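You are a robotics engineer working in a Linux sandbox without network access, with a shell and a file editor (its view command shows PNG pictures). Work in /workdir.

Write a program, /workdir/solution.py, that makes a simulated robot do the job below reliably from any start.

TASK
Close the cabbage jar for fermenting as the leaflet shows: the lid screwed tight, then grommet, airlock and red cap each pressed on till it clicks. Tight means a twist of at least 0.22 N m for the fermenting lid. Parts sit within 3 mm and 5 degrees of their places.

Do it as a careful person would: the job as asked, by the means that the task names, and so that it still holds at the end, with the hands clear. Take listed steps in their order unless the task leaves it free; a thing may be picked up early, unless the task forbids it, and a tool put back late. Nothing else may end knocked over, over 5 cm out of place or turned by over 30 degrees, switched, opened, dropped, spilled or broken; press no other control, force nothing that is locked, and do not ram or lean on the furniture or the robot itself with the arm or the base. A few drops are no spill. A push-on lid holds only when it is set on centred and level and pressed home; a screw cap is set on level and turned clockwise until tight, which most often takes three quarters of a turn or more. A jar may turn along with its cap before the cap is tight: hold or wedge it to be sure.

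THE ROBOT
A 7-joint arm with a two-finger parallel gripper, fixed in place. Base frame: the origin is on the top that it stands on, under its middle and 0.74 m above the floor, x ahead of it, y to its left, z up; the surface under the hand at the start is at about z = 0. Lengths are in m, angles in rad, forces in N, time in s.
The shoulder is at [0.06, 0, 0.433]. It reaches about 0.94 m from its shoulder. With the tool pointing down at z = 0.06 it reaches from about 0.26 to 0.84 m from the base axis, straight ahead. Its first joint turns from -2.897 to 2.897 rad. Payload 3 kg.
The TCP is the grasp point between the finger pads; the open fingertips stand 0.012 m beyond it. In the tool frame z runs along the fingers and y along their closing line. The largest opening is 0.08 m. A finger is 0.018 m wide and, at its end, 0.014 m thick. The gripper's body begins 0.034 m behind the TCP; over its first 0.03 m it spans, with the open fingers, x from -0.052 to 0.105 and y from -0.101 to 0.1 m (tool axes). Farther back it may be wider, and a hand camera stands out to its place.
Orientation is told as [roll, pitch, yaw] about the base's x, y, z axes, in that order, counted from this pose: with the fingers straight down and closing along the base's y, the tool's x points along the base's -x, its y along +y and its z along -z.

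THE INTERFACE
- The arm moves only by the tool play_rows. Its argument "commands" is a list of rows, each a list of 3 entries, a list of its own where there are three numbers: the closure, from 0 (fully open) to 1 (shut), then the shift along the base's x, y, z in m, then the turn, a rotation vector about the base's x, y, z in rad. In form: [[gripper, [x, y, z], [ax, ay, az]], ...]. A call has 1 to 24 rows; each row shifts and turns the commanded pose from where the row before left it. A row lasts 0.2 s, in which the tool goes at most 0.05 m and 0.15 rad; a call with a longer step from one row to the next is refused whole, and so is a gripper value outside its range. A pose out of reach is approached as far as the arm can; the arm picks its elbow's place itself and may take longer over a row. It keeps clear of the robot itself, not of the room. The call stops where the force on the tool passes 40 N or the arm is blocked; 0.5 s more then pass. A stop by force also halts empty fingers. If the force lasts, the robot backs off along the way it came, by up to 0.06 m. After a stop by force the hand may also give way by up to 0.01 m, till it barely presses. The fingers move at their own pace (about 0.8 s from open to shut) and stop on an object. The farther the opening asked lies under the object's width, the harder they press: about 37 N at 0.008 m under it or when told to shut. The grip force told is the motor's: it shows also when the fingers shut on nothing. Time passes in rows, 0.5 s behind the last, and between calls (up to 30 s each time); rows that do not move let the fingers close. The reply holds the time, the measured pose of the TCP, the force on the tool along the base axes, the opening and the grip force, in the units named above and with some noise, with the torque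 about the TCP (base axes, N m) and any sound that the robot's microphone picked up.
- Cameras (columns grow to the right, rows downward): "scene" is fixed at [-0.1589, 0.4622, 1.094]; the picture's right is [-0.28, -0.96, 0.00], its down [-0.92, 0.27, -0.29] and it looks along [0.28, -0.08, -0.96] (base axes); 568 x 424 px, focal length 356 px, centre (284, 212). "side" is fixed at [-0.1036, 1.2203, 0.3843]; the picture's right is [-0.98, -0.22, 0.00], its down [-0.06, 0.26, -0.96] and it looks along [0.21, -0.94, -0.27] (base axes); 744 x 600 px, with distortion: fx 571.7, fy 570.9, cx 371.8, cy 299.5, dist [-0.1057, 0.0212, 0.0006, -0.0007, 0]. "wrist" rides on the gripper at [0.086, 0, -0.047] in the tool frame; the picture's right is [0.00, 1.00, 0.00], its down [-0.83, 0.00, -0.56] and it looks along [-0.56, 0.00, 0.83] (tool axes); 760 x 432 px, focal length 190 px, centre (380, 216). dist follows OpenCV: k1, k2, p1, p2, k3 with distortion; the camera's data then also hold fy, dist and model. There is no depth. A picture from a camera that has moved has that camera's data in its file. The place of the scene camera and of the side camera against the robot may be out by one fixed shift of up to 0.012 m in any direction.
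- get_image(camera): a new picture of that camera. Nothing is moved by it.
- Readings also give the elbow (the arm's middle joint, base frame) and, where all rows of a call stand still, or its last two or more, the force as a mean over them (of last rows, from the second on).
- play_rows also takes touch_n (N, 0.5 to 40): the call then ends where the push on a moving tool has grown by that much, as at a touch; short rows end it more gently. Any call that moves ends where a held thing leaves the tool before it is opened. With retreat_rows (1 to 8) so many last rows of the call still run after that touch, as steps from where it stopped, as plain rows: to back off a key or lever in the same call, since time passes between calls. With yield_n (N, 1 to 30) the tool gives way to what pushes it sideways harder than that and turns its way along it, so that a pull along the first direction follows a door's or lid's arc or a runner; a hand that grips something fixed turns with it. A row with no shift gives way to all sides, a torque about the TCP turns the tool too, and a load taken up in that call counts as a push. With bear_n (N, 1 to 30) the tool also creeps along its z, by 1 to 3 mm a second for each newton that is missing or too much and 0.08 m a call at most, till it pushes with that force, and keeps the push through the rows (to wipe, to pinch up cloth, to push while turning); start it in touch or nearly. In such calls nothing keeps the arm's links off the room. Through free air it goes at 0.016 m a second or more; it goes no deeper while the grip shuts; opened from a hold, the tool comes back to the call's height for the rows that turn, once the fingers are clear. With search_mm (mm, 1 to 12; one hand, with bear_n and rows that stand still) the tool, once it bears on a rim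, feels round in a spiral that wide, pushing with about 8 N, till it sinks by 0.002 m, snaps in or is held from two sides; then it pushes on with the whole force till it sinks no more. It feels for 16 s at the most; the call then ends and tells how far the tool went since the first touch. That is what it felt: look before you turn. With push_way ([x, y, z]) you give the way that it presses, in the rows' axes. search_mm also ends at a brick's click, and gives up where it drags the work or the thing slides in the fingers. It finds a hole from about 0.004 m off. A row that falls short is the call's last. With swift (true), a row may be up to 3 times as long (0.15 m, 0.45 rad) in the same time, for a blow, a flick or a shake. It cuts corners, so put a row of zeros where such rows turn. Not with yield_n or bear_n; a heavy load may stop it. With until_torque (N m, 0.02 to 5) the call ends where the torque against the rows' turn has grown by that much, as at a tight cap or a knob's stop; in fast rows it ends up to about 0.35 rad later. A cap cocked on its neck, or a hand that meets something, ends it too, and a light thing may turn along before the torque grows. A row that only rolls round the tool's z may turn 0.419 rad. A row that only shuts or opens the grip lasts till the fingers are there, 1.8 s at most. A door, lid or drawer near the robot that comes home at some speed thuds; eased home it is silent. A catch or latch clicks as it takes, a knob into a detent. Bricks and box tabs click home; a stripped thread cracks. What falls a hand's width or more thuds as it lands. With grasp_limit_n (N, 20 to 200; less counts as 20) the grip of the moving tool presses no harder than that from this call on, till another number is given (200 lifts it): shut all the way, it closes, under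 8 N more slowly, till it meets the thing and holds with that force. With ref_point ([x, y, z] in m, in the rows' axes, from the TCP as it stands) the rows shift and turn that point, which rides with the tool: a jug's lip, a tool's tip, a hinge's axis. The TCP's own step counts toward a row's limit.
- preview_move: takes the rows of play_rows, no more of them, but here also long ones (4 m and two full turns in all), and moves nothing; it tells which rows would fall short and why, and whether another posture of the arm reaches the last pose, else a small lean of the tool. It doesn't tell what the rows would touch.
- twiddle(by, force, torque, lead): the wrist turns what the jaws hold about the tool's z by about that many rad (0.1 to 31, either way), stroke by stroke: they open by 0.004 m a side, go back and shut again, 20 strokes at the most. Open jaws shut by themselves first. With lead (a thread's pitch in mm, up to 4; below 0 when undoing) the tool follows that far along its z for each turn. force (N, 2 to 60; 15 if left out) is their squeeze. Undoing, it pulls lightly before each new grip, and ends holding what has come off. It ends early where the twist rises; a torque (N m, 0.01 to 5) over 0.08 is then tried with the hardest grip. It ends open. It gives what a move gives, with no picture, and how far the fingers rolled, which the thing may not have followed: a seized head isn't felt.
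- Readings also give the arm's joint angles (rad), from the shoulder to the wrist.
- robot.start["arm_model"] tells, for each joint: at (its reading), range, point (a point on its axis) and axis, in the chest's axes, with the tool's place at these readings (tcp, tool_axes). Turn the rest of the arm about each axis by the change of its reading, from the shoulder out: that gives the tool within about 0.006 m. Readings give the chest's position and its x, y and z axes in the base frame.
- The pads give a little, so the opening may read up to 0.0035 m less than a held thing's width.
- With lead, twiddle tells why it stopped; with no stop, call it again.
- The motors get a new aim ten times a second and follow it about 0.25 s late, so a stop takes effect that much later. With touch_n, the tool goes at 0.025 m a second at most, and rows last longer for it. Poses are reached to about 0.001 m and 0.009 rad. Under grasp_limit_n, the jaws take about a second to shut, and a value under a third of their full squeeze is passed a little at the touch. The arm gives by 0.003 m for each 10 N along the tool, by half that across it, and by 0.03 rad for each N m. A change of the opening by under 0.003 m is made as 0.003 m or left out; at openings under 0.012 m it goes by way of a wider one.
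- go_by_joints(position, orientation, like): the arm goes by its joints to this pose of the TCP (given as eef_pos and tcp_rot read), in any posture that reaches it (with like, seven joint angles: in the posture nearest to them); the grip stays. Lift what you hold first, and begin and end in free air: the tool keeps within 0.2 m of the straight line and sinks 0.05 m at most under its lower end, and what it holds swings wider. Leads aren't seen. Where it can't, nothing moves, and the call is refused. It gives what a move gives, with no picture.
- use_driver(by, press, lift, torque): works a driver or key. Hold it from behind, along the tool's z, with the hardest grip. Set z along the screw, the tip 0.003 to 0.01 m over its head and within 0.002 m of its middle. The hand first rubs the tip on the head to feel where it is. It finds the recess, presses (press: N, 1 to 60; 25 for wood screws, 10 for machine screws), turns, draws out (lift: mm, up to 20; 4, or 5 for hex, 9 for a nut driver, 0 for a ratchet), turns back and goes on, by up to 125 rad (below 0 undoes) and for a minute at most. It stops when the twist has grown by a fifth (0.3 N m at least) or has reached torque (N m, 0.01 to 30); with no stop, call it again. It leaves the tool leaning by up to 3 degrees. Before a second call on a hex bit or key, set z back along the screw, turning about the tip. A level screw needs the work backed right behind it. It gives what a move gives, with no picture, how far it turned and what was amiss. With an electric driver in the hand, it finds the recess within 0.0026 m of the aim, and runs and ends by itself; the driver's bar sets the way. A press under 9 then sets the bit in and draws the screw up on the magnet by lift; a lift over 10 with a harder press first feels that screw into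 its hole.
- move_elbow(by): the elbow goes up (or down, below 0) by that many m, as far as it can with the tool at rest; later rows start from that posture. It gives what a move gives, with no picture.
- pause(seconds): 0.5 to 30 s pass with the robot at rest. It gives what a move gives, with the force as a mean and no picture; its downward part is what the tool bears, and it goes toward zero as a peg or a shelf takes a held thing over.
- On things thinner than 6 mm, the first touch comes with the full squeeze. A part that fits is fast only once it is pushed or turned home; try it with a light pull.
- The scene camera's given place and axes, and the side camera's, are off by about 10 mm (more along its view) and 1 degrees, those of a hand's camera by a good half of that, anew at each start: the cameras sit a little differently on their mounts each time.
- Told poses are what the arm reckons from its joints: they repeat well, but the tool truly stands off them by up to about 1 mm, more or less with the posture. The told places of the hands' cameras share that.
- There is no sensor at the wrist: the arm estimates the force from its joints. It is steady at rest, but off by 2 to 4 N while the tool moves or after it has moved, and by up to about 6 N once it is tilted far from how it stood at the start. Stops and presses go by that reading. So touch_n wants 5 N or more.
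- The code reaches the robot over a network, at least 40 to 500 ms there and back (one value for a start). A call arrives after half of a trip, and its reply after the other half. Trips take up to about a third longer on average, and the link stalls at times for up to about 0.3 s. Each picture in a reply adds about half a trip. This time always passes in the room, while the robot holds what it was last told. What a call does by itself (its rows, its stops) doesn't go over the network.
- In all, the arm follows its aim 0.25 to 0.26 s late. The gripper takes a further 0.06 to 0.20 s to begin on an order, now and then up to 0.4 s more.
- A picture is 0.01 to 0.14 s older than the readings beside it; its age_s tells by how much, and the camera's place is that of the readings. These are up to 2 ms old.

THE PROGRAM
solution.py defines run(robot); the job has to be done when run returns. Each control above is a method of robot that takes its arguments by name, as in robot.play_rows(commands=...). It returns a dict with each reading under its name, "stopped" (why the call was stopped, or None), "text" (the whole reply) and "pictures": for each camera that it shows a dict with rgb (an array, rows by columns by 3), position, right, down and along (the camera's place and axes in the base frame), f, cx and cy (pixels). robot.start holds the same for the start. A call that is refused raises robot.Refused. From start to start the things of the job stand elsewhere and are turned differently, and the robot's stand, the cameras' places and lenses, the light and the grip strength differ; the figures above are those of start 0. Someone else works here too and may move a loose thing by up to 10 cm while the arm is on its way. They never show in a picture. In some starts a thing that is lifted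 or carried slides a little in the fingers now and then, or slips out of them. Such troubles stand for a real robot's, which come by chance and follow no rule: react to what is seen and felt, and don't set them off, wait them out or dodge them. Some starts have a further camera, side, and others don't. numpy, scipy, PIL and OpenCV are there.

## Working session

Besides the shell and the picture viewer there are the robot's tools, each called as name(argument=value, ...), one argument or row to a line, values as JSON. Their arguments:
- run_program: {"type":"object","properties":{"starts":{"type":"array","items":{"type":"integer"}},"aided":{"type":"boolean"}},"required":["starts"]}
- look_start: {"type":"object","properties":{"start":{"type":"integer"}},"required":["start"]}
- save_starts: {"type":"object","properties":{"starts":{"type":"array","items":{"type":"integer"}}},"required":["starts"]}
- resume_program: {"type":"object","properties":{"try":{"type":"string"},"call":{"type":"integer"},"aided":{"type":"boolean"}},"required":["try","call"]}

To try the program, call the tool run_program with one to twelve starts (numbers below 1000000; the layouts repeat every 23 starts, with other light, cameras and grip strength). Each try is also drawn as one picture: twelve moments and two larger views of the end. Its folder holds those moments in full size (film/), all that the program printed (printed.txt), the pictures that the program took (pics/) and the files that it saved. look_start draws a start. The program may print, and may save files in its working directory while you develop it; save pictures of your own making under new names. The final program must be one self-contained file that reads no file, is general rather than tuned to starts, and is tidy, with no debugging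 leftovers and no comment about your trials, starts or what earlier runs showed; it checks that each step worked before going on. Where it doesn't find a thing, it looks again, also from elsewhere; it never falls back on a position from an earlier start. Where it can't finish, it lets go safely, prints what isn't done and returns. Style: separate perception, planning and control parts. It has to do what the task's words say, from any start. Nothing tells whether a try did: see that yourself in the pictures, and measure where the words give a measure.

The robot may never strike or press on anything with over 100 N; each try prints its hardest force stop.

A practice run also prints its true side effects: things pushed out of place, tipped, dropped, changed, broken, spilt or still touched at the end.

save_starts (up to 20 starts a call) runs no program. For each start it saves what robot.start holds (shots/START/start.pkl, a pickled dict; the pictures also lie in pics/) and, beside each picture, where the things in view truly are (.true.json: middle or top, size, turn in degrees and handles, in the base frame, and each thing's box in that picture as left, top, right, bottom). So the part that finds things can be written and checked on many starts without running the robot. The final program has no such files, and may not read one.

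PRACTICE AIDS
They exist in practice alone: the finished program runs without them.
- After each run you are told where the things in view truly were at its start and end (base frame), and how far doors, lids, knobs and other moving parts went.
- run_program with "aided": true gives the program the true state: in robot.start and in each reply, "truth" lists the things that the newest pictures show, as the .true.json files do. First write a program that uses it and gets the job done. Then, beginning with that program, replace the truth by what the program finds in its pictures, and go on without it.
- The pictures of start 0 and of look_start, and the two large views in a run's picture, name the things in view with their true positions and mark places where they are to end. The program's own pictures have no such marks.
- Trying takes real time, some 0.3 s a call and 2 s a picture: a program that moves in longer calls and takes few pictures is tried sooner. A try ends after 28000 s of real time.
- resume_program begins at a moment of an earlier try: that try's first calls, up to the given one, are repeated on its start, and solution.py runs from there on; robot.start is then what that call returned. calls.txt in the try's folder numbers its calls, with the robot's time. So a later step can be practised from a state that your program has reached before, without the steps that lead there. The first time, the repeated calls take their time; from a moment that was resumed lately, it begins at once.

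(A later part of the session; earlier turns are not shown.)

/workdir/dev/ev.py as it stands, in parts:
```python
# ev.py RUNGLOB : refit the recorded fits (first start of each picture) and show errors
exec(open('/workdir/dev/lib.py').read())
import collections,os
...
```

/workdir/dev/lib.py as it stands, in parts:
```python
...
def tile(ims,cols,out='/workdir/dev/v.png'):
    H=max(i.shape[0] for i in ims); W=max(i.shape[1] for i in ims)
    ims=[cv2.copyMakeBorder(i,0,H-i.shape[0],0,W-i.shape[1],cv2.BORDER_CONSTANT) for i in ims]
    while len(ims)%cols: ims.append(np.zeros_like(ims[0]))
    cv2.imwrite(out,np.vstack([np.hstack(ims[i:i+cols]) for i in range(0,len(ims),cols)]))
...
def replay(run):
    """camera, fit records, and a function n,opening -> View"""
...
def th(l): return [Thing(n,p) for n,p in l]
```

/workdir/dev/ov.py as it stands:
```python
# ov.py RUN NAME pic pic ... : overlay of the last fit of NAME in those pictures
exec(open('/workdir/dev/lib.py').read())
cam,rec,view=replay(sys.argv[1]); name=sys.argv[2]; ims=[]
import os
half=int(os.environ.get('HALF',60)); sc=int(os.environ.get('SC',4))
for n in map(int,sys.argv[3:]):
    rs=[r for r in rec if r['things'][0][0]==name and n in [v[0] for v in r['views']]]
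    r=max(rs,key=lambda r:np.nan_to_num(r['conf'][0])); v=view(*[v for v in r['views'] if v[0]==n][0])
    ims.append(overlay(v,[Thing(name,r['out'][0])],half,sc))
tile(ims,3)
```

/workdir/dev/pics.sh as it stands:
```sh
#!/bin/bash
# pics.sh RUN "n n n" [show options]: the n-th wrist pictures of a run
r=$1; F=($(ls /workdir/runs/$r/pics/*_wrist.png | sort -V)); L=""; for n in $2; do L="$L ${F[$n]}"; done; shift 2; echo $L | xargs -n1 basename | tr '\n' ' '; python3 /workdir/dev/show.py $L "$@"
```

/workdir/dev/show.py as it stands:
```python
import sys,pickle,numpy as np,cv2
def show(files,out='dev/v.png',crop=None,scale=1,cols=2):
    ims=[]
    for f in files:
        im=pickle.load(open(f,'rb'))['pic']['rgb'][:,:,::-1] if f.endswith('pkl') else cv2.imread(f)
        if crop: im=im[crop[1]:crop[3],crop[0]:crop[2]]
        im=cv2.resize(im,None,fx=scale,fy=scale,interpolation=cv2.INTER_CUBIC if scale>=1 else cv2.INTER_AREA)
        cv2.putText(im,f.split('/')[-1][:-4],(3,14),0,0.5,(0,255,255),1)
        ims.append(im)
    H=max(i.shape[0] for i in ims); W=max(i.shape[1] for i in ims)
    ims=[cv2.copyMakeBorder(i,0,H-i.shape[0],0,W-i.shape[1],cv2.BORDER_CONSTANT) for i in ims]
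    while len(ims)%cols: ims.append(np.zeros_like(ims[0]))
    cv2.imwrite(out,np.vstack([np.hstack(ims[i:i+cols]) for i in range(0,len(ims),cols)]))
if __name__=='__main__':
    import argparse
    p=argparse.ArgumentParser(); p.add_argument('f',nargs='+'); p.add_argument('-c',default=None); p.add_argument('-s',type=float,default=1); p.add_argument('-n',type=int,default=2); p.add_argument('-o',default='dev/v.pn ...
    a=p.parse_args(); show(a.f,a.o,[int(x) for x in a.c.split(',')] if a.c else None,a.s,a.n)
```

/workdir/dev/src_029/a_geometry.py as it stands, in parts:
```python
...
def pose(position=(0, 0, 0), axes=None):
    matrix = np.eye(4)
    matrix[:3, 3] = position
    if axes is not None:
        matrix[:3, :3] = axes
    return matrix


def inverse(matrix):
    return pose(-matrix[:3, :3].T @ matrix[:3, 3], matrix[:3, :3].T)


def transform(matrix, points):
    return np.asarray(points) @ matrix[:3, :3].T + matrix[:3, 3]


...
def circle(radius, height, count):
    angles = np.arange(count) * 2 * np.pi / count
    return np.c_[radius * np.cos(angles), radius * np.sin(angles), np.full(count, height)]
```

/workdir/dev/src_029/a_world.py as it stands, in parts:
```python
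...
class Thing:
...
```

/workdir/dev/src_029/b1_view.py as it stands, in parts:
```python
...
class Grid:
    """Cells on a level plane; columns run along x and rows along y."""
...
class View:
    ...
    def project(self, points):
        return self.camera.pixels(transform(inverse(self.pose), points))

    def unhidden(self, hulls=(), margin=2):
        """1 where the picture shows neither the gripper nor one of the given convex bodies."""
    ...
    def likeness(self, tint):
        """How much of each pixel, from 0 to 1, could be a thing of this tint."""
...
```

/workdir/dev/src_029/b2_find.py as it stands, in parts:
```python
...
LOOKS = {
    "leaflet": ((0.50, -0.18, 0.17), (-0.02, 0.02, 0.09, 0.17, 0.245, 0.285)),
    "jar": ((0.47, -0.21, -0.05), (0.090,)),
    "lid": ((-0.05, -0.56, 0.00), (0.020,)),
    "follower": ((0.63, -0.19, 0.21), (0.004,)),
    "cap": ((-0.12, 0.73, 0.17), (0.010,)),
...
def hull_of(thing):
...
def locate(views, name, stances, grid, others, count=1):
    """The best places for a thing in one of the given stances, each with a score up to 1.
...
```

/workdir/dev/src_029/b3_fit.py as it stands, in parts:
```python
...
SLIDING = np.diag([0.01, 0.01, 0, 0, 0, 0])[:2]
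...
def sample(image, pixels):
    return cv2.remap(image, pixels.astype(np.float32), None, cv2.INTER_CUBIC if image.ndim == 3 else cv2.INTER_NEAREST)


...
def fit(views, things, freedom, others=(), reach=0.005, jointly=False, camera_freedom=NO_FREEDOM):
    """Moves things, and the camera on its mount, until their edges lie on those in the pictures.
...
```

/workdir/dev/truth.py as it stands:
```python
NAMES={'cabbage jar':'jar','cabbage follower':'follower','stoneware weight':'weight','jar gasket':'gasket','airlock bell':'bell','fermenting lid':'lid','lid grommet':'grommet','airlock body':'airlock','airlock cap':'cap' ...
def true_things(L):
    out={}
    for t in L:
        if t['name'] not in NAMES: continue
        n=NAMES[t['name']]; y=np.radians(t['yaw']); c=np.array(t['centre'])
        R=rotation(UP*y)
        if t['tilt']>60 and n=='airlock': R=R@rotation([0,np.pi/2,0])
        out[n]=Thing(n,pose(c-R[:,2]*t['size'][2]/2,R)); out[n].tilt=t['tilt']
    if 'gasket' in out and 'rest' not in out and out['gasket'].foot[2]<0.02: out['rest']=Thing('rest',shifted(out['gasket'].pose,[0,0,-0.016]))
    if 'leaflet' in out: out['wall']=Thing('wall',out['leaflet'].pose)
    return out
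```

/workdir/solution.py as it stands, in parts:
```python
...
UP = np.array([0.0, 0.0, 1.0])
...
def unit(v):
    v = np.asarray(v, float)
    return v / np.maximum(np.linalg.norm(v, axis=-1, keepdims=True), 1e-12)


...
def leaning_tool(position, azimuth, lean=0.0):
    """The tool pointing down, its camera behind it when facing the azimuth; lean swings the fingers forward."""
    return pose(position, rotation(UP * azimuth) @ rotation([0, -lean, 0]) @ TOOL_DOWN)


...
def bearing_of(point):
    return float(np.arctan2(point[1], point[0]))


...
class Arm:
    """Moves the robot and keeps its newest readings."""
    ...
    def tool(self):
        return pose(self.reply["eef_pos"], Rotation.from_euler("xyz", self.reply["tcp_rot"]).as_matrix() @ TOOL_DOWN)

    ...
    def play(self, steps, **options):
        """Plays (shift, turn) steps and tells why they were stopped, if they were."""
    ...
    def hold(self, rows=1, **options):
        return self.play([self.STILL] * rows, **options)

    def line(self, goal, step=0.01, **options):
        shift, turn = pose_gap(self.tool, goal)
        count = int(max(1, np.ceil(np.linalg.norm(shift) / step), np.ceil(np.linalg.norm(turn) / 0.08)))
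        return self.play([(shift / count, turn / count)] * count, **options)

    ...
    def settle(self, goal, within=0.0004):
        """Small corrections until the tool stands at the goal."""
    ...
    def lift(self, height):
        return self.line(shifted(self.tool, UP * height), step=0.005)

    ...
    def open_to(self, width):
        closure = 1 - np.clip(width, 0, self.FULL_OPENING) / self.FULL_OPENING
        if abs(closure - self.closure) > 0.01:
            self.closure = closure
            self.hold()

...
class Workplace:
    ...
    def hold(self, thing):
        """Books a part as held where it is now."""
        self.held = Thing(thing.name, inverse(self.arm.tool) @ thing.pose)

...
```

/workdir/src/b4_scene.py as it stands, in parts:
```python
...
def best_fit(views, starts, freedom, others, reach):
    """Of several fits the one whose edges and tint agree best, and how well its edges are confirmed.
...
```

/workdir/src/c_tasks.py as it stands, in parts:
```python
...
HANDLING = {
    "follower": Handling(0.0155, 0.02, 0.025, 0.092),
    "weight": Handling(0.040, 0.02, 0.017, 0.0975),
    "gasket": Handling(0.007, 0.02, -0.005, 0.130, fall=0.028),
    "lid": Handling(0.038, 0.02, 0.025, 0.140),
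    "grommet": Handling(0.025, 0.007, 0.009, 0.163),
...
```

```bash
cd /workdir; cat > dev/probe_cap.py <<'EOF'
def run(robot):
    arm=Arm(robot); Z=np.zeros(3); c=np.array([0.382,0.086,0]); out=unit(c); b=bearing_of(-arm.tool[:3,0]); print(b)
    def T():
        o=robot.get_image(camera='wrist'); t={NAMES.get(t['name']):t for t in o['truth']}
        print('   truth',o.get('heard'),[(k,t[k]['centre'],t[k]['foot_top_z'],t[k]['tilt']) for k in ('grommet','airlock','cap') if k in t])
    def steps(way,n,most):
        s=''; idle=None
        for i in range(n):
            arm.play([(way,Z),Arm.STILL,Arm.STILL]); F=arm.force; idle=F if idle is None else idle
            s+=' %.1f(%+.0f,%+.0f,%.0f)%s'%(arm.tool[2,3]*1000-250,*(F-idle),(arm.reply.get('heard') or '').upper())
            if abs(F[2]-idle[2])>most or arm.reply.get('heard'): break
        print(s)
    def goto(z,off=Z): g=leaning_tool(c+off+UP*z,b); arm.line(g,step=0.004); arm.settle(g)
    def press(off=Z):
        arm.open_to(0); goto(0.262,off); goto(0.2585,off); steps(0.0006*(-UP-0.15*out),30,20); arm.lift(0.015); T()
    def pull():
        arm.open_to(0.055); goto(0.262); goto(0.248); arm.open_to(0.036); arm.hold(2); print('pull',arm.reply['finger_force'],arm.reply.get('heard')); steps(0.0008*UP,25,25); arm.lift(0.004); T()
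        goto(0.2515); arm.open_to(0.055); arm.lift(0.015); T()
    press(np.array([-0.0015,-0.001,0])); pull(); press(); pull(); press(np.array([-0.003,0,0])); pull(); press(np.array([0,0.003,0]))
EOF
cat src/*.py dev/truth.py dev/probe_cap.py > solution.py
```

```text
(no output)
```

resume_program(
  try="048_start20",
  call=484,
  aided=true,
)

```text
start 20: the program ran to its end; ended at 979 s after 216 calls; force stops 0; side effects: none; picture: runs/050_start20/film.png
truly, at the start (base frame, m): cabbage jar middle [0.384, 0.086, 0.075], turned -84.0 degrees; cabbage follower middle [0.231, 0.268, 0.023], turned -147.0 degrees; stoneware weight middle [0.238, 0.513, 0.014], turned -165.0 degrees; jar gasket middle [0.444, 0.363, 0.018], turned -51.0 degrees; airlock bell middle [0.249, -0.266, 0.018], turned -43.0 degrees; fermenting lid middle [0.402, -0.11, 0.019], turned -124.0 degrees; lid grommet middle [0.36, -0.256, 0.009], turned -103.0 degrees; airlock body middle [0.244, 0.103, 0.018], turned -162.0 degrees; airlock cap middle [0.395, -0.325, 0.006], turned 140.0 degrees; sauerkraut leaflet middle [0.621, -0.236, 0.133], turned -88.0 degrees; airlock block middle [0.26, -0.11, 0.012], turned -90.0 degrees
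truly, at the end (base frame, m): cabbage jar middle [0.382, 0.086, 0.075], turned -87.0 degrees; cabbage follower middle [0.382, 0.087, 0.115], turned 159.0 degrees; stoneware weight middle [0.383, 0.087, 0.111], turned 136.0 degrees; jar gasket middle [0.382, 0.087, 0.132], turned -42.0 degrees; airlock bell middle [0.382, 0.086, 0.209], turned 27.0 degrees; fermenting lid middle [0.382, 0.086, 0.153], turned 93.0 degrees; lid grommet middle [0.383, 0.086, 0.172], turned -57.0 degrees; airlock body middle [0.383, 0.086, 0.202], turned 1.0 degrees; airlock cap middle [0.383, 0.086, 0.239], turned -166.0 degrees; airlock block middle [0.26, -0.11, 0.012], turned -90.0 degrees; gasket rest middle [0.443, 0.363, 0.008], turned -51.0 degrees; sauerkraut leaflet middle [0.621, -0.236, 0.133], turned -88.0 degrees
-1,+0,13) 6.7(-1,-0,13) 6.6(-1,-0,16) 6.6(-1,-0,16) 6.7(-1,+0,18) 6.7(-2,+1,18) 6.6(-1,+1,21)
   truth None [('grommet', [0.382, 0.086, 0.172], [0.163, 0.181], 0), ('airlock', [0.382, 0.086, 0.202], [0.163, 0.241], 0), ('cap', [0.382, 0.086, 0.239], [0.233, 0.245], 0)]
pull 20.5 None
 -1.0(+0,+0,0) -0.2(+1,-1,1) 0.5(+1,-0,0) 1.4(+1,-0,0) 2.4(+0,+0,-0) 2.4(+0,+0,-0) 3.3(+1,-0,-1) 4.0(+1,-1,-1) 5.0(+1,-1,-1) 5.7(+1,-1,-1) 6.7(+1,-0,-1) 7.5(+1,-1,-0) 8.4(+1,-1,0) 9.4(+1,-1,-0) 10.2(+1,-0,0) 11.1(+1,-1,0) 11.9(+1,-0,-0) 12.9(+1,-0,0) 12.8(+1,-1,0) 14.0(+1,-0,1) 14.9(+1,-0,1) 15.7(+1,-1,1) 16.5(+1,-1,1) 17.2(+0,-2,1) 18.4(+0,-1,1)
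   truth None [('grommet', [0.382, 0.087, 0.196], [0.187, 0.205], 0), ('airlock', [0.382, 0.087, 0.226], [0.187, 0.265], 0), ('cap', [0.382, 0.087, 0.263], [0.257, 0.269], 0)]
   truth None [('grommet', [0.382, 0.086, 0.172], [0.163, 0.181], 0), ('airlock', [0.382, 0.086, 0.202], [0.163, 0.241], 0), ('cap', [0.382, 0.086, 0.239], [0.233, 0.245], 0)]
 8.3(+0,+0,0) 7.6(-0,-0,-0) 7.2(-0,-0,2) 7.2(-0,-0,2) 7.2(-0,-0,3) 7.1(-0,+0,6) 7.1(-0,+0,6) 6.9(-1,+0,9) 6.8(-1,+0,11) 6.8(-1,-0,11) 6.7(-1,-0,14) 6.7(-0,-0,14) 6.7(-1,-0,16) 6.7(-1,-0,16) 6.6(-1,+0,19) 6.6(-1,+0,18) 6.4(-1,-1,21)
   truth None [('grommet', [0.383, 0.086, 0.172], [0.163, 0.181], 0), ('airlock', [0.383, 0.086, 0.202], [0.163, 0.241], 0), ('cap', [0.383, 0.086, 0.239], [0.233, 0.245], 0)]
pull 20.3 None
 -1.3(+0,+0,0) -0.5(-0,+0,-0) 0.3(-0,-0,-1) 1.2(-0,-1,-1) 2.0(-0,-1,-0) 3.0(+0,-0,-0) 2.9(+0,-0,-1) 4.1(+1,-1,-0) 5.0(+1,-0,-0) 6.0(+0,-0,0) 6.6(+0,+0,0) 7.6(+0,+0,0) 8.6(+1,+0,0) 9.4(+1,+0,0) 9.4(+1,-0,0) 10.6(+0,+0,0) 11.5(+1,+0,0) 12.3(+0,+0,0) 13.2(+0,+0,0) 14.2(+0,+0,0) 15.1(+0,-0,0) 15.0(+0,-0,0) 15.8(+1,+0,0) 17.1(+1,+1,1) 17.7(+1,+1,1)
   truth None [('grommet', [0.382, 0.086, 0.196], [0.187, 0.205], 0), ('airlock', [0.382, 0.086, 0.226], [0.187, 0.265], 0), ('cap', [0.382, 0.087, 0.263], [0.257, 0.269], 0)]
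   truth None [('grommet', [0.382, 0.086, 0.172], [0.163, 0.181], 0), ('airlock', [0.382, 0.086, 0.202], [0.163, 0.241], 0), ('cap', [0.382, 0.086, 0.239], [0.233, 0.245], 0)]
 7.6(+0,+0,0) 7.1(-0,-0,0) 7.1(-1,-1,2) 7.1(-0,-1,2) 7.0(-1,-0,5) 7.0(-0,-0,5) 6.9(-1,-1,8) 6.9(-0,-1,8) 6.8(-1,-0,11) 6.8(-1,-0,11) 6.7(-1,-1,13) 6.7(-1,-1,13) 6.7(-1,-0,16) 6.7(-1,+0,18) 6.7(-1,+0,18) 6.5(-0,+0,20)
   truth None [('grommet', [0.383, 0.086, 0.172], [0.163, 0.181], 0), ('airlock', [0.383, 0.086, 0.202], [0.163, 0.241], 0), ('cap', [0.383, 0.086, 0.239], [0.233, 0.245], 0)]
```

```bash
cd /workdir; cut -c1-600 runs/050_start20/printed.txt | head -12
```

```text
2.44
 7.7(+0,+0,0) 6.9(-0,-0,1) 6.9(+0,-0,1) 6.8(-0,-0,3) 6.7(-1,-0,5) 6.7(-0,-0,5) 6.8(-0,-1,8) 6.8(+0,-1,8) 6.7(+0,-1,10) 6.7(+0,-1,10) 5.7(-0,-1,10)SNAP
   truth None [('grommet', [0.382, 0.086, 0.171], [0.162, 0.18], 0), ('airlock', [0.382, 0.086, 0.201], [0.162, 0.24], 0), ('cap', [0.382, 0.086, 0.237], [0.231, 0.243], 0)]
pull 20.0 None
 -2.1(+0,+0,0) -2.0(+1,+0,-3) -1.9(+1,+0,-6) 1.0(+0,-0,-1)POP
   truth None [('grommet', [0.382, 0.086, 0.178], [0.168, 0.187], 0), ('airlock', [0.382, 0.086, 0.208], [0.169, 0.247], 0), ('cap', [0.382, 0.086, 0.244], [0.238, 0.25], 0)]
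   truth None [('grommet', [0.383, 0.086, 0.172], [0.163, 0.181], 0), ('airlock', [0.383, 0.086, 0.202], [0.163, 0.241], 0), ('cap', [0.383, 0.086, 0.239], [0.233, 0.245], 0)]
 8.9(+0,+0,0) 7.7(+0,-0,-0) 7.0(+0,+0,2) 7.0(+0,+0,2) 7.0(+0,+0,3) 6.9(-0,+1,6) 6.9(-0,+1,6) 6.8(-1,-0,9) 6.8(-1,+0,9) 6.7(-1,+0,11) 6.7(-1,+0,13) 6.7(-1,-0,13) 6.6(-1,-0,16) 6.6(-1,-0,16) 6.7(-1,+0,18) 6.7(-2,+1,18) 6.6(-1,+1,21)
   truth None [('grommet', [0.382, 0.086, 0.172], [0.163, 0.181], 0), ('airlock', [0.382, 0.086, 0.202], [0.163, 0.241], 0), ('cap', [0.382, 0.086, 0.239], [0.233, 0.245], 0)]
pull 20.5 None
 -1.0(+0,+0,0) -0.2(+1,-1,1) 0.5(+1,-0,0) 1.4(+1,-0,0) 2.4(+0,+0,-0) 2.4(+0,+0,-0) 3.3(+1,-0,-1) 4.0(+1,-1,-1) 5.0(+1,-1,-1) 5.7(+1,-1,-1) 6.7(+1,-0,-1) 7.5(+1,-1,-0) 8.4(+1,-1,0) 9.4(+1,-1,-0) 10.2(+1,-0,0) 11.1(+1,-1,0) 11.9(+1,-0,-0) 12.9(+1,-0,0) 12.8(+1,-1,0) 14.0(+1,-0,1) 14.9(+1,-0,1) 15.7(+1,-1,1) 16.5(+1,-1,1) 17.2(+0,-2,1) 18.4(+0,-1,1)
   truth None [('grommet', [0.382, 0.087, 0.196], [0.187, 0.205], 0), ('airlock', [0.382, 0.087, 0.226], [0.187, 0.265], 0), ('cap', [0.382, 0.087, 0.263], [0.257, 0.269], 0)]
```

```bash
cd /workdir; sed -n '/^take gasket/,/^set_on_jar gasket/p' runs/048_start15/printed.txt | cut -c1-170 | head -50; grep -B8 -A12 "t 743.4" runs/048_start15/printed.txt | cut -c1-200; sed -n '/^take airlock/,$p' runs/048_start15/printed.txt | cut -c1-170 | head -22
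```

```text
take gasket t 296.3 [0.4065 0.2337 0.2098]
  pic 33 fit gasket 1 conf 0.71 moved [0.8 0.5 0. ] err [-0.4 -0.6  0.3] tilt 0/0 w 0.0273
  pic 34 fit gasket 1 conf 0.23 moved [-1.   0.5  0. ] err [-1.4 -0.1  0.3] tilt 0/0 w 0.0273
gasket: it is not where it was
recover gasket t 311.6 [0.7858 0.2152 0.0234]
find_again gasket t 316.3 [0.7861 0.2153 0.0732]
  find gasket (array([0.845, 0.181, 0.018]), 'err [-0.8 -1.   0.3] tilt 0/0')
take gasket t 335.7 [0.6846 0.1469 0.2203]
  pic 38 fit gasket 1 conf 0.76 moved [0.4 0.1 0. ] err [-0.4 -0.9  0.3] tilt 0/0 w 0.0267
  pic 39 fit gasket 1 conf 0.28 moved [-0.4  0.4  0. ] err [-0.8 -0.5  0.3] tilt 0/0 w 0.0267
gasket: it is not where it was
recover gasket t 348.7 [0.7857 0.2153 0.0232]
find_again gasket t 353.6 [0.7858 0.2152 0.0726]
  find gasket (array([0.845, 0.181, 0.018]), 'err [-0.9 -1.   0.3] tilt 0/0')
take gasket t 373.1 [0.6848 0.1468 0.2203]
  pic 43 fit gasket 1 conf 0.64 moved [0.5 0.1 0. ] err [-0.4 -0.9  0.3] tilt 0/0 w 0.0274
  pic 44 fit gasket 1 conf 0.23 moved [-0.7  0.6  0. ] err [-1.2 -0.3  0.3] tilt 0/0 w 0.0274
gasket: it is not where it was
recover gasket t 386.4 [0.7859 0.2151 0.0231]
find_again gasket t 391.5 [0.7858 0.2155 0.073 ]
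  find gasket (array([0.845, 0.181, 0.018]), 'err [-0.7 -0.9  0.3] tilt 0/0')
take gasket t 411.2 [0.6843 0.1465 0.2201]
  pic 48 fit gasket 1 conf 0.75 moved [0.5 0.  0. ] err [-0.2 -0.9  0.3] tilt 0/0 w 0.0265
  pic 49 fit gasket 1 conf 0.25 moved [-0.9  0.5  0. ] err [-1.1 -0.4  0.3] tilt 0/0 w 0.0265
gasket: it is not where it was
recover gasket t 424.5 [0.786  0.2152 0.023 ]
find_again gasket t 429.4 [0.7858 0.2153 0.072 ]
  find gasket (array([0.845, 0.181, 0.018]), 'err [-0.8 -0.8  0.3] tilt 0/0')
take gasket t 448.8 [0.6847 0.1468 0.2197]
  pic 53 fit gasket 1 conf 0.65 moved [0.5 0.1 0. ] err [-0.4 -0.7  0.3] tilt 0/0 w 0.0274
  pic 54 fit gasket 1 conf 0.28 moved [-0.2  0.1  0. ] err [-0.6 -0.6  0.3] tilt 0/0 w 0.0274
gasket: it is not where it was
recover gasket t 462.0 [0.7859 0.216  0.0228]
find_again gasket t 466.8 [0.7859 0.216  0.073 ]
  find gasket (array([0.845, 0.181, 0.018]), 'err [-0.8 -0.9  0.3] tilt 0/0')
take gasket t 486.3 [0.6847 0.1467 0.2199]
  pic 58 fit gasket 1 conf 0.66 moved [ 0.4 -0.1  0. ] err [-0.4 -1.   0.3] tilt 0/0 w 0.0267
  pic 59 fit gasket 1 conf 0.30 moved [-0.4  0.5  0. ] err [-0.8 -0.5  0.3] tilt 0/0 w 0.0267
  pic 60 fit gasket 1 conf 0.33 moved [-0.3  0.   0. ] err [-1.2 -0.5  0.3] tilt 0/0 w 0.0056
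  pic 60 fit gasket 13 conf 0.33 moved [-0.3  0.   0. ] err [-1.2 -0.5  0.3] tilt 0/0 w 0.0056
set_on_jar gasket t 512.3 [0.7854 0.2152 0.0934]
   stop t 697.0 [0.4056, 0.2347, 0.1706] [0.1, -0.1, 0.2] the twist at the wrist rose to the torque asked for
   stop t 698.8 [0.4054, 0.2345, 0.1679] [-0.4, 0.1, 0.6] stopped in row 5: the force on the tool changed by as much as was aske
   stop t 713.2 [0.4052, 0.2347, 0.1705] [0.5, 0.1, 0.4] the twist at the wrist rose to the torque asked for
   stop t 715.0 [0.4049, 0.2348, 0.1678] [0.8, 0.7, 1.1] stopped in row 5: the force on the tool changed by as much as was aske
press_home lid t 718.1 [0.4052 0.2349 0.2006]
take grommet t 718.1 [0.4052 0.2349 0.2006]
  pic 72 fit grommet 1 conf 0.76 moved [ 1.7 -0.4  0. ] err [ 1.2 -1.5 -0.1] tilt 0/0 w 0.0445
  pic 73 fit grommet 1 conf 0.80 moved [ 0.6 -0.4  0. ] err [ 1.8 -1.8 -0.1] tilt 0/0 w 0.0445
   stop t 743.4 [0.6054, 0.0687, 0.0222] [-0.1, -2.5, 0.8] stopped in row 1: the force on the tool passed its limit at 40 N (the 
  pic 74 fit grommet 1 conf 0.30 moved [1.2 1.5 0. ] err [ 0.  -1.2 -1.1] tilt 0/15 w 0.0188
  pic 74 fit grommet 8 conf 0.41 moved [2.6 1.5 0.9] err [ 1.4 -1.2 -0.2] tilt 23/15 w 0.0188
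set_on_jar grommet t 749.8 [0.6051 0.0685 0.0923]
  pic 75 fit grommet 1 conf 0.26 moved [-0.4 -0.3  3.7] err [-1.8 -1.9  3.9] tilt 1/27 w 0.0188
  pic 75 fit grommet 8 conf 0.26 moved [-0.4 -0.3  3.7] err [-1.8 -1.9  3.9] tilt 1/27 w 0.0188
  pic 75 stack lid conf [0.42] moved [-1.2 -0.8  0. ] err [-0.2 -0.7 -0.4] tilt 0/0
  pic 76 fit grommet 1 conf 0.30 moved [-0.4 -0.8 -4.3] err [-1.7 -2.7 -0.6] tilt 1/27 w 0.0232
  pic 76 fit grommet 8 conf 0.30 moved [-0.4 -0.8 -4.3] err [-1.7 -2.7 -0.6] tilt 1/27 w 0.0232
  pic 76 stack lid conf [0.43] moved [-0.1  0.   0. ] err [-0.3 -0.7 -0.4] tilt 0/0
   stop t 771.6 [0.4085, 0.2388, 0.1894] [-0.3, 0.9, 0.6] stopped in row 5: the force on the tool changed by as much as was aske
   bear {'bear_n': 7, 'push_way': [0, 0, -1]} [0.4083, 0.2387, 0.188] [-3.6, 1.3, 5.8]
let_go t 773.5 [0.4083 0.2387 0.188 ]
take airlock t 827.3 [0.4047 0.2331 0.2233]
  pic 79 fit airlock 2 conf 0.59 moved [0.9 0.3 0. ] err [ 0.6 -0.5 -0.2] tilt 90/90 w 0.0483
  pic 80 fit airlock 2 conf 0.63 moved [-8.4 16.7  0. ] err [-7.7 16.2 -0.2] tilt 90/90 w 0.0483
airlock: it is not where it was
recover airlock t 843.9 [0.518  0.1118 0.0244]
find_again airlock t 848.8 [0.5177 0.1118 0.0745]
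  find airlock (array([0.515, 0.115, 0.018]), 'err [ 0.1 -1.  -0.2] tilt 90/90')
take airlock t 870.2 [0.5159 0.1157 0.22  ]
  pic 84 fit airlock 2 conf 0.59 moved [0.5 0.6 0. ] err [ 0.5 -0.4 -0.2] tilt 90/90 w 0.0480
  pic 85 fit airlock 2 conf 0.69 moved [-8.3 16.4  0. ] err [-7.7 16.1 -0.2] tilt 90/90 w 0.0480
airlock: it is not where it was
recover airlock t 883.9 [0.5167 0.1115 0.0249]
find_again airlock t 888.7 [0.5172 0.1118 0.0746]
  find airlock (array([0.515, 0.115, 0.018]), 'err [-0.1 -0.9 -0.2] tilt 90/90')
take airlock t 910.3 [0.5155 0.1159 0.2196]
  pic 89 fit airlock 2 conf 0.61 moved [1.1 0.2 0. ] err [ 1.  -0.7 -0.2] tilt 90/90 w 0.0480
  pic 90 fit airlock 2 conf 0.71 moved [-8.6 16.5  0. ] err [-7.6 15.8 -0.2] tilt 90/90 w 0.0480
airlock: it is not where it was
recover airlock t 927.1 [0.5174 0.112  0.0248]
find_again airlock t 931.9 [0.5172 0.1114 0.0751]
  find airlock (array([0.515, 0.115, 0.018]), 'err [-0.2 -1.  -0.2] tilt 90/90')
take airlock t 953.5 [0.5158 0.1157 0.2205]
```

```bash
cd /workdir; sed -n '/^take weight/,$p' runs/048_start16/printed.txt | cut -c1-170 | head -36; grep -m1 survey runs/048_start16/printed.txt
```

```text
take weight t 173.3 [ 0.3421 -0.1957  0.2099]
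  pic 26 fit weight 1 conf 0.50 moved [ 0.1 -0.1  0. ] err [-0.4 -0.1  0. ] tilt 0/0 w 0.0515
  pic 27 fit weight 1 conf 0.27 moved [-0.2  0.1  0. ] err [-0.5 -0.1  0. ] tilt 0/0 w 0.0515
weight: it is not where it was
recover weight t 187.5 [0.2053 0.2029 0.0316]
find_again weight t 191.5 [0.2046 0.2026 0.0816]
  find weight (array([0.203, 0.201, 0.014]), 'err [-0.5 -0.3  0. ] tilt 0/0')
take weight t 210.1 [0.2953 0.2912 0.2198]
  pic 31 fit weight 1 conf 0.50 moved [0.1 0.2 0. ] err [-0.4 -0.2  0. ] tilt 0/0 w 0.0515
  pic 32 fit weight 1 conf 0.32 moved [ 0.1 -0.1  0. ] err [-0.3 -0.3  0. ] tilt 0/0 w 0.0515
  pic 33 fit weight 1 conf 0.35 moved [ 0.1 -0.3  0. ] err [-0.2 -0.5  0. ] tilt 0/0 w 0.0393
  pic 33 fit weight 8 conf 0.35 moved [ 0.1 -0.3  0. ] err [-0.2 -0.5  0. ] tilt 0/0 w 0.0393
set_down t 231.7 [0.2048 0.2022 0.1018]
  pic 34 fit weight 1 conf 0.48 moved [-0.  -0.2 -0.1] err [-0.6 -0.5 -0.7] tilt 4/0 w 0.0393
  pic 34 fit weight 8 conf 0.65 moved [ 0.4 -0.2  0.9] err [-0.1 -0.6  0.3] tilt 0/0 w 0.0393
   stop t 247.7 [0.5631, -0.1798, 0.0314] [-0.2, -1.4, -1.4] stopped in row 10: the force on the tool changed by as much as was ask
let_go t 247.7 [ 0.5631 -0.1798  0.0314]
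find_again weight t 252.3 [ 0.5623 -0.1801  0.1013]
  find weight (array([ 0.561, -0.18 ,  0.014]), 'err [-0.2 -1.1  0. ] tilt 0/0')
take weight t 273.3 [ 0.5609 -0.1799  0.2204]
  pic 38 fit weight 1 conf 0.02 moved [-1.4 -1.5  0. ] err [-89.6  35.3   0. ] tilt 0/0 w 0.0600
weight: it is not where it was
recover weight t 277.5 [ 0.5607 -0.1802  0.0993]
find_again weight t 281.5 [ 0.561  -0.1803  0.1491]
  find weight None
  find weight None
weight: it is not in sight
recover weight t 316.9 [0.0728 0.4138 0.4197]
find_again weight t 320.4 [0.0724 0.4137 0.4704]
  find weight None
  find weight None
weight: it is not in sight
recover weight t 349.1 [ 0.0726 -0.4136  0.4199]
find_again weight t 352.4 [ 0.073  -0.4133  0.4703]
  find weight None
  find weight None
survey 11 pics [-6.1  3.   6.1] [-0.01 -0.52 -0.57] []
```

```bash
cd /workdir; HALF=150 SC=2 python3 dev/ov.py 048_start15 gasket 34 && cp dev/v.png /tmp/a.png; HALF=75 SC=4 python3 dev/ov.py 048_start15 grommet 73 74 75 && cp dev/v.png /tmp/b.png;  HALF=150 SC=2 python3 dev/ov.py 048_start15 airlock 79 80 && cp dev/v.png /tmp/c.png; python3 - <<'EOF'
import cv2,numpy as np
a,b,c=[cv2.imread(f'/tmp/{x}.png') for x in 'abc']
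c[:,1200:]=a[:,:600]
cv2.imwrite('/workdir/dev/v.png',cv2.resize(np.vstack([b,c]),None,fx=0.8,fy=0.8,interpolation=cv2.INTER_AREA))
EOF
cp dev/v.png dev/v1.png; dev/pics.sh 048_start16 "38 39 40 41" -n 2
```

```text
205_wrist.png 214_wrist.png 218_wrist.png 223_wrist.png 
```

View /workdir/dev/v1.png

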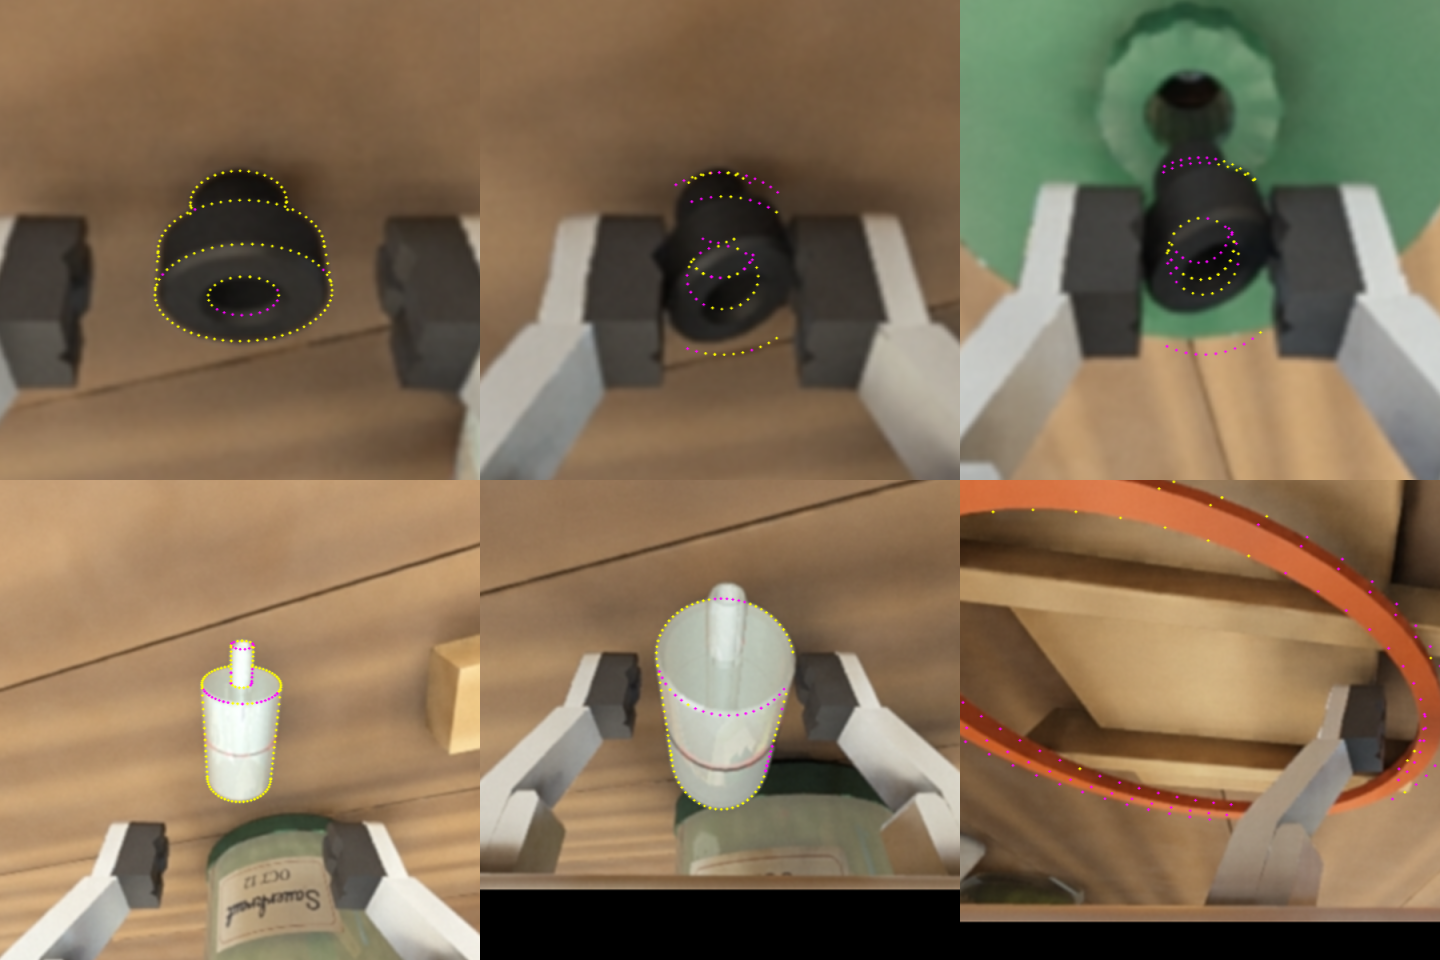

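View /workdir/dev/v.png

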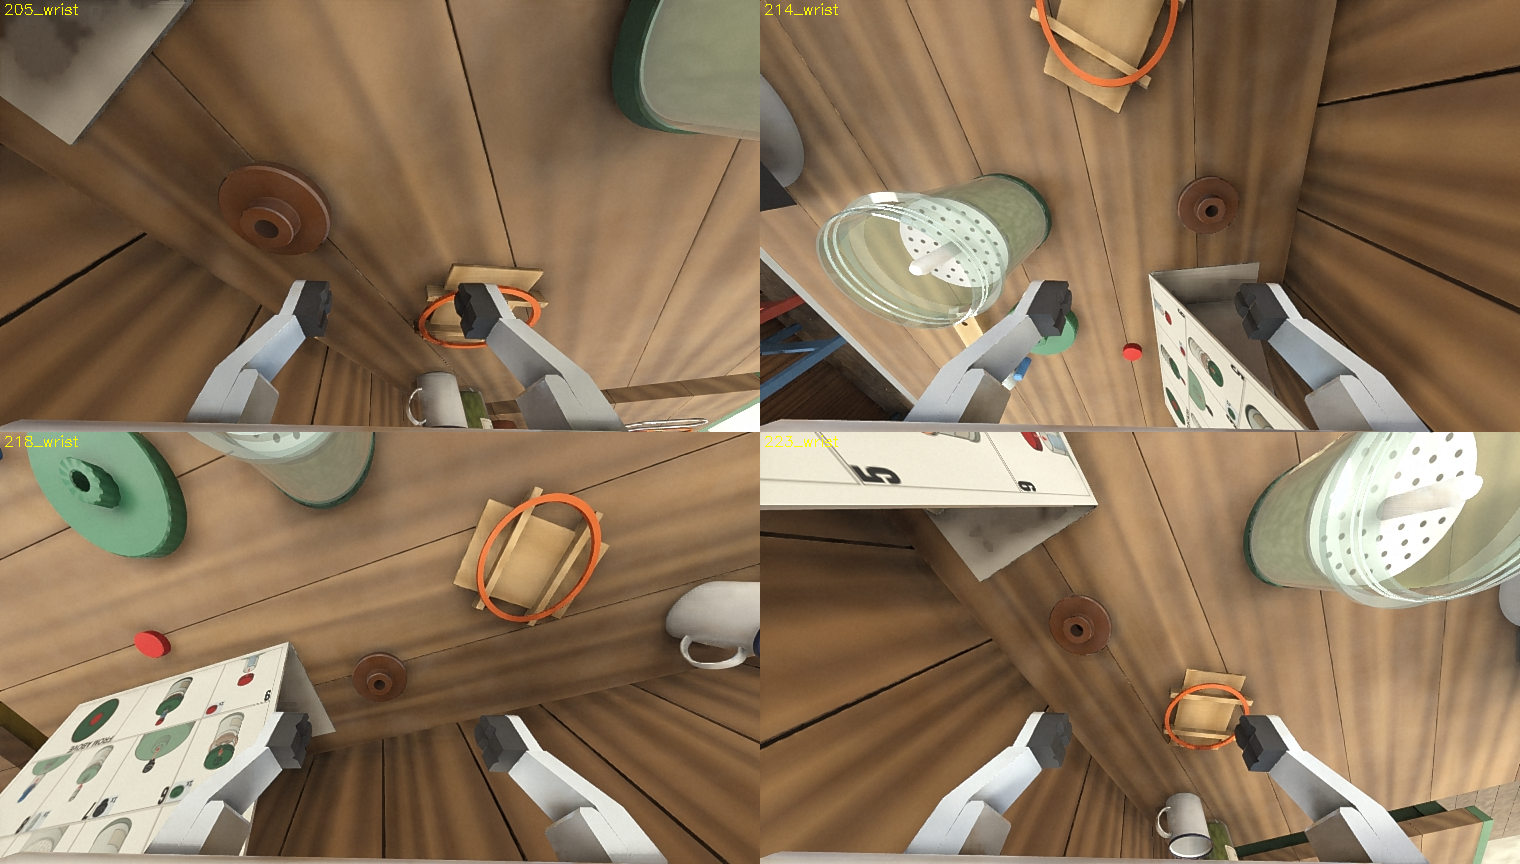

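```bash
cd /workdir; for f in runs/02[5-9]*/printed.txt runs/03*/printed.txt runs/04[68]*/printed.txt; do grep -H -B3 -A7 "left the tool" $f | grep "left the tool\|  find \|thud" | cut -c6-175 | sed 's/printed.txt//; s/stopped in row//; s/the held thing left the tool.*/LEFT/'; done | head -60; sed -n '/^take grommet/,/^inspect grommet/p' runs/048_start22/printed.txt | cut -c1-170 | head -40
```

```text
025_start21/:   stop t 567.1 [0.3702, 0.0119, 0.0685] [-1.6, 0.2, -0.9]  7: LEFT
026_start2/:   stop t 197.3 [0.5194, 0.1003, 0.0484] [-0.5, 0.7, -0.4]  5: LEFT
026_start2/-  find weight (array([0.521, 0.1  , 0.014]), 'err [0.9 1.4 0. ] tilt 0/0')
026_start21/-   HEARD thud t 247.5
026_start21/:   stop t 247.5 [0.2779, 0.7433, 0.1604] [-1.5, -0.3, -0.4] LEFT
026_start21/-  find gasket (array([0.337, 0.78 , 0.018]), 'err [-0.8  0.1  0.3] tilt 0/0')
029_start10/:   stop t 159.3 [0.1755, -0.2122, 0.05] [-1.2, -0.1, 1.0]  4: LEFT
029_start10/-  find weight (array([ 0.173, -0.21 ,  0.014]), 'err [-0.1 -0.5  0. ] tilt 0/0')
029_start10/-   HEARD thud t 262.9
029_start10/:   stop t 262.9 [0.4264, 0.2012, 0.2036] [-0.4, -0.5, 0.6] LEFT
029_start10/-  find weight (array([0.427, 0.2  , 0.014]), 'err [ 0.7 -0.3  0. ] tilt 0/0')
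029_start2/:   stop t 82.0 [0.5789, 0.1262, 0.0839] [0.2, -0.2, 1.0]  10: LEFT
029_start2/-  find follower (array([0.582, 0.127, 0.022]), 'err [ 0.8  0.4 -0.5] tilt 0/0')
029_start2/:   stop t 678.4 [0.8239, -0.2989, 0.0578] [0.7, 0.9, 1.5]  9: LEFT
029_start2/-  find airlock (array([ 0.851, -0.312,  0.018]), 'err [ 16.4 -10.6  -0.2] tilt 90/90')
029_start6/:   stop t 415.9 [0.2784, 0.5723, 0.169] [-0.5, 4.7, 6.1] LEFT
029_start6/-   HEARD thud t 416.9
029_start6/-  find grommet (array([0.279, 0.57 , 0.009]), 'err [-0.3 -0.7 -0.1] tilt 0/0')
029_start8/:   stop t 300.6 [0.3768, 0.0345, 0.0592] [0.2, 1.9, -0.9]  5: LEFT
029_start8/-  find lid (array([0.377, 0.034, 0.019]), 'err [ 0.5 -0.6 -0.4] tilt 0/0')
029_start8/:   stop t 779.3 [0.3156, 0.2104, 0.2107] [0.4, 0.9, -0.4]  1: LEFT
029_start9/:   stop t 449.1 [0.4737, -0.1318, 0.1956] [-2.5, -0.6, 0.2] LEFT
029_start9/-  find grommet (array([ 0.342, -0.131,  0.009]), 'err [-0.5  0.5 -0.1] tilt 0/0')
046_start13/:   stop t 287.5 [0.3758, -0.2186, 0.0788] [0.8, 0.2, 1.7]  9: LEFT
046_start13/-  find lid (array([ 0.372, -0.213,  0.019]), 'err [-0.1  0.3 -0.4] tilt 0/0')
048_start19/:   stop t 96.1 [0.1172, 0.2804, 0.1006] [0.0, -0.3, -1.1]  14: LEFT
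048_start19/-  find follower (array([0.121, 0.278, 0.022]), 'err [ 1.3  0.5 -0.5] tilt 0/0')
048_start19/-   HEARD thud t 502.3 [0.448, 0.1545, 0.1865] [-1.4, 0.3, -1.3]
048_start19/:   stop t 502.3 [0.448, 0.1545, 0.1865] [-1.4, 0.3, -1.3] LEFT
048_start19/-  find grommet (array([0.435, 0.155, 0.009]), 'err [-1.3  2.  -1.1] tilt 0/64')
048_start22/:   stop t 485.3 [0.2949, -0.0286, 0.0241] [0.1, -0.1, 0.5]  1: LEFT
048_start22/-  find grommet (array([ 0.288, -0.028,  0.009]), 'err [-0.9  0.5 -0.1] tilt 0/0')
048_start22/:   stop t 535.0 [0.2954, -0.0295, 0.0243] [-1.7, -0.2, 1.0]  1: LEFT
048_start22/-  find grommet (array([ 0.288, -0.028,  0.009]), 'err [-1.   0.8 -0.1] tilt 0/0')
take grommet t 452.4 [0.3171 0.4112 0.201 ]
  pic 40 fit grommet 1 conf 0.87 moved [ 0.8 -0.7  0. ] err [-0.2  0.3 -0.1] tilt 0/0 w 0.0448
  pic 41 fit grommet 1 conf 0.67 moved [ 3.5 -0.3  0. ] err [ 3.3  0.  -0.1] tilt 0/0 w 0.0448
   stop t 485.3 [0.2949, -0.0286, 0.0241] [0.1, -0.1, 0.5] stopped in row 1: the held thing left the tool; the commanded pose is 
grommet: it has slipped out of the fingers
recover grommet t 485.3 [ 0.2949 -0.0286  0.0241]
find_again grommet t 489.6 [ 0.2948 -0.0288  0.0738]
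  find grommet (array([ 0.288, -0.028,  0.009]), 'err [-0.9  0.5 -0.1] tilt 0/0')
take grommet t 512.5 [ 0.4125 -0.0413  0.2196]
  pic 45 fit grommet 1 conf 0.85 moved [ 0.9 -0.1  0. ] err [ 0.   0.4 -0.1] tilt 0/0 w 0.0451
  pic 46 fit grommet 1 conf 0.70 moved [ 3.2 -0.6  0. ] err [ 3.3 -0.2 -0.1] tilt 0/0 w 0.0451
   stop t 535.0 [0.2954, -0.0295, 0.0243] [-1.7, -0.2, 1.0] stopped in row 1: the held thing left the tool; the commanded pose is 
grommet: it has slipped out of the fingers
recover grommet t 535.0 [ 0.2954 -0.0295  0.0243]
find_again grommet t 539.0 [ 0.2949 -0.0295  0.0744]
  find grommet (array([ 0.288, -0.028,  0.009]), 'err [-1.   0.8 -0.1] tilt 0/0')
take grommet t 561.8 [ 0.413  -0.0403  0.2196]
  pic 50 fit grommet 1 conf 0.84 moved [ 1.2 -0.5  0. ] err [ 0.2  0.4 -0.1] tilt 0/0 w 0.0451
  pic 51 fit grommet 1 conf 0.70 moved [ 2.7 -0.6  0. ] err [ 2.8 -0.3 -0.1] tilt 0/0 w 0.0451
  pic 52 fit grommet 1 conf 0.52 moved [0.1 2.3 0. ] err [ 3.   2.  -0.1] tilt 0/0 w 0.0170
set_on_jar grommet t 591.2 [ 0.2938 -0.0302  0.0943]
  pic 53 fit grommet 1 conf 0.63 moved [2.  2.5 1.9] err [1.6 6.4 1.9] tilt 7/0 w 0.0170
  pic 53 stack lid conf [0.59] moved [0.9 0.2 0. ] err [-0.1  0.8 -0.4] tilt 0/0
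  pic 54 fit grommet 1 conf 0.62 moved [-0.7  0.7  0.2] err [0.3 6.5 1.1] tilt 0/7 w 0.0170
  pic 54 stack lid conf [0.6] moved [ 0.1 -0.3  0. ] err [ 0.   0.5 -0.4] tilt 0/0
  pic 55 fit grommet 1 conf 0.57 moved [ 0.5  0.1 -0.5] err [1.2 6.2 1.2] tilt 0/7 w 0.0237
  pic 55 stack lid conf [0.62] moved [-0.1  0.   0. ] err [-0.   0.5 -0.4] tilt 0/0
   stop t 610.8 [0.3204, 0.411, 0.1949] [-1.0, 0.5, 2.2] stopped in row 5: the force on the tool changed by as much as was aske
   bear {'bear_n': 7, 'push_way': [0, 0, -1]} [0.3204, 0.4112, 0.1947] [-0.3, 0.7, 6.2]
   stop t 623.1 [0.3213, 0.4165, 0.1865] [-1.4, 1.8, 2.1] stopped in row 5: it sank and bears again, or is held from two sides; 
   bear {'bear_n': 7, 'push_way': [0, 0, -1], 'search_mm': 4} [0.3213, 0.4165, 0.1865] [-1.4, 1.8, 2.1]
let_go t 623.1 [0.3213 0.4165 0.1865]
inspect grommet t 626.5 [0.3209 0.4164 0.2163]
```

```bash
cd /workdir; cat > dev/t_w.py <<'EOF'
exec(open('/workdir/dev/lib.py').read())
cam,rec,view=replay('048_start16')
V=[view(n,0.08) for n in (39,40,41)]
O=th(rec[-1]['others']); print([o.name for o in O])
g=Grid((0.561,-0.18),0.17,0.002)
for t,s in locate(V,'weight',[pose()],g,O,3):
    print(t.foot,s,best_fit(V,[t],SLIDING,O,0.006)[1])
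w=Thing('weight',pose([0.649,-0.217,0])); print(best_fit(V,[w],SLIDING,O,0.006)[1])
for v in V:
    px=v.project(transform(w.pose,circle(0.033,0.013,12))); print(sample(v.tints,px[None])[0].mean(0), sample(v.likeness(LOOKS['weight'][0]),px[None])[0].mean(), v.rgb[int(px[0,1]),int(px[0,0])])
tile([np.dstack([v.likeness(LOOKS['weight'][0])*255*v.unhidden([hull_of(o) for o in O])]*3).astype(np.uint8) for v in V],2)
# lateral offsets after gripping
for d in sorted(glob.glob('/workdir/runs/04[68]_*/fits.pkl')):
    cam,rec,view=replay(d.split('/')[-2]); s=''; seen=set()
    for r in rec:
        n=r['things'][0][0]
        if len(r['views'])==1 and not r['jointly'] and len(r['freedom'])<=3 and r['views'][0][1]<HANDLING[n].width+0.003 and r['views'][0][0] not in seen and n!='gasket':
            seen.add(r['views'][0][0]); v=view(*r['views'][0]); t=th(r['things'])
            (f,),c=fit([v],t,SLIDING,th(r['others']),0.005)
            s+=' %s %.1f'%(n[:3],transform(inverse(v.tool),f.middle)[1]*1000)
    print(d.split('/')[-2],s)
EOF
python3 dev/t_w.py
```

```text
['leaflet', 'jar', 'lid', 'cap', 'bell', 'gasket', 'rest', 'block', 'airlock', 'grommet', 'follower']
[ 0.629 -0.208  0.   ] 0.17495931684970856 0.16654060053270917
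[ 0.625 -0.01   0.   ] 0.16650807857513428 0.14404505534344408
[ 0.707 -0.292  0.   ] 0.15376149117946625 0.07772086030345852
0.6358891095534289
[-0.34661543  0.12984762 -0.00814607] 0.15793508 [74.32094 43.68434 23.58388]
[-0.50499153  0.17759024 -0.06279123] 0.011062491 [70.32587  41.424374 24.907692]
[-0.3588841   0.16898243 -0.0478248 ] 0.034475975 [90.28609  49.685448 26.419113]
046_start11  fol -1.0 wei -0.7 wei -0.9 lid -0.9 gro 1.7 air -1.2 bel -1.0 cap -0.8
046_start12  fol 0.7 wei 0.8 wei 0.8 lid 0.8 gro -0.5 air 0.4 air 0.3 bel 0.8 cap 0.8
046_start13  fol 0.4 wei 0.3 lid 0.3 lid 0.2 gro 1.4 air 0.3 bel 0.5 cap 0.3
048_start14  fol -0.7 wei -0.7 lid -0.8 gro -0.7 air -1.0 air -0.6 bel -0.2 cap -0.7
048_start15  fol -0.7 wei -0.2 wei -0.7 lid -0.9 gro -1.6
048_start16  fol -0.5 fol -0.4 wei -0.4
048_start17  fol -0.5 fol -0.6 wei -0.7 wei -0.7 lid -0.9 gro -1.7 air -0.2 bel -0.8 cap -0.8
048_start18  fol 0.8 wei 0.8 lid 0.8
048_start19  fol 0.7 fol 0.6 wei 0.5 lid 0.5 gro 1.8
048_start20  fol -0.3 wei -0.6 lid -0.8 gro -1.4 air 2.0 air -0.7 bel -0.4 cap -0.3
048_start22  fol 0.7 wei 0.8 lid 0.6 gro -1.7 air 0.8 bel 0.5 cap 0.8
```

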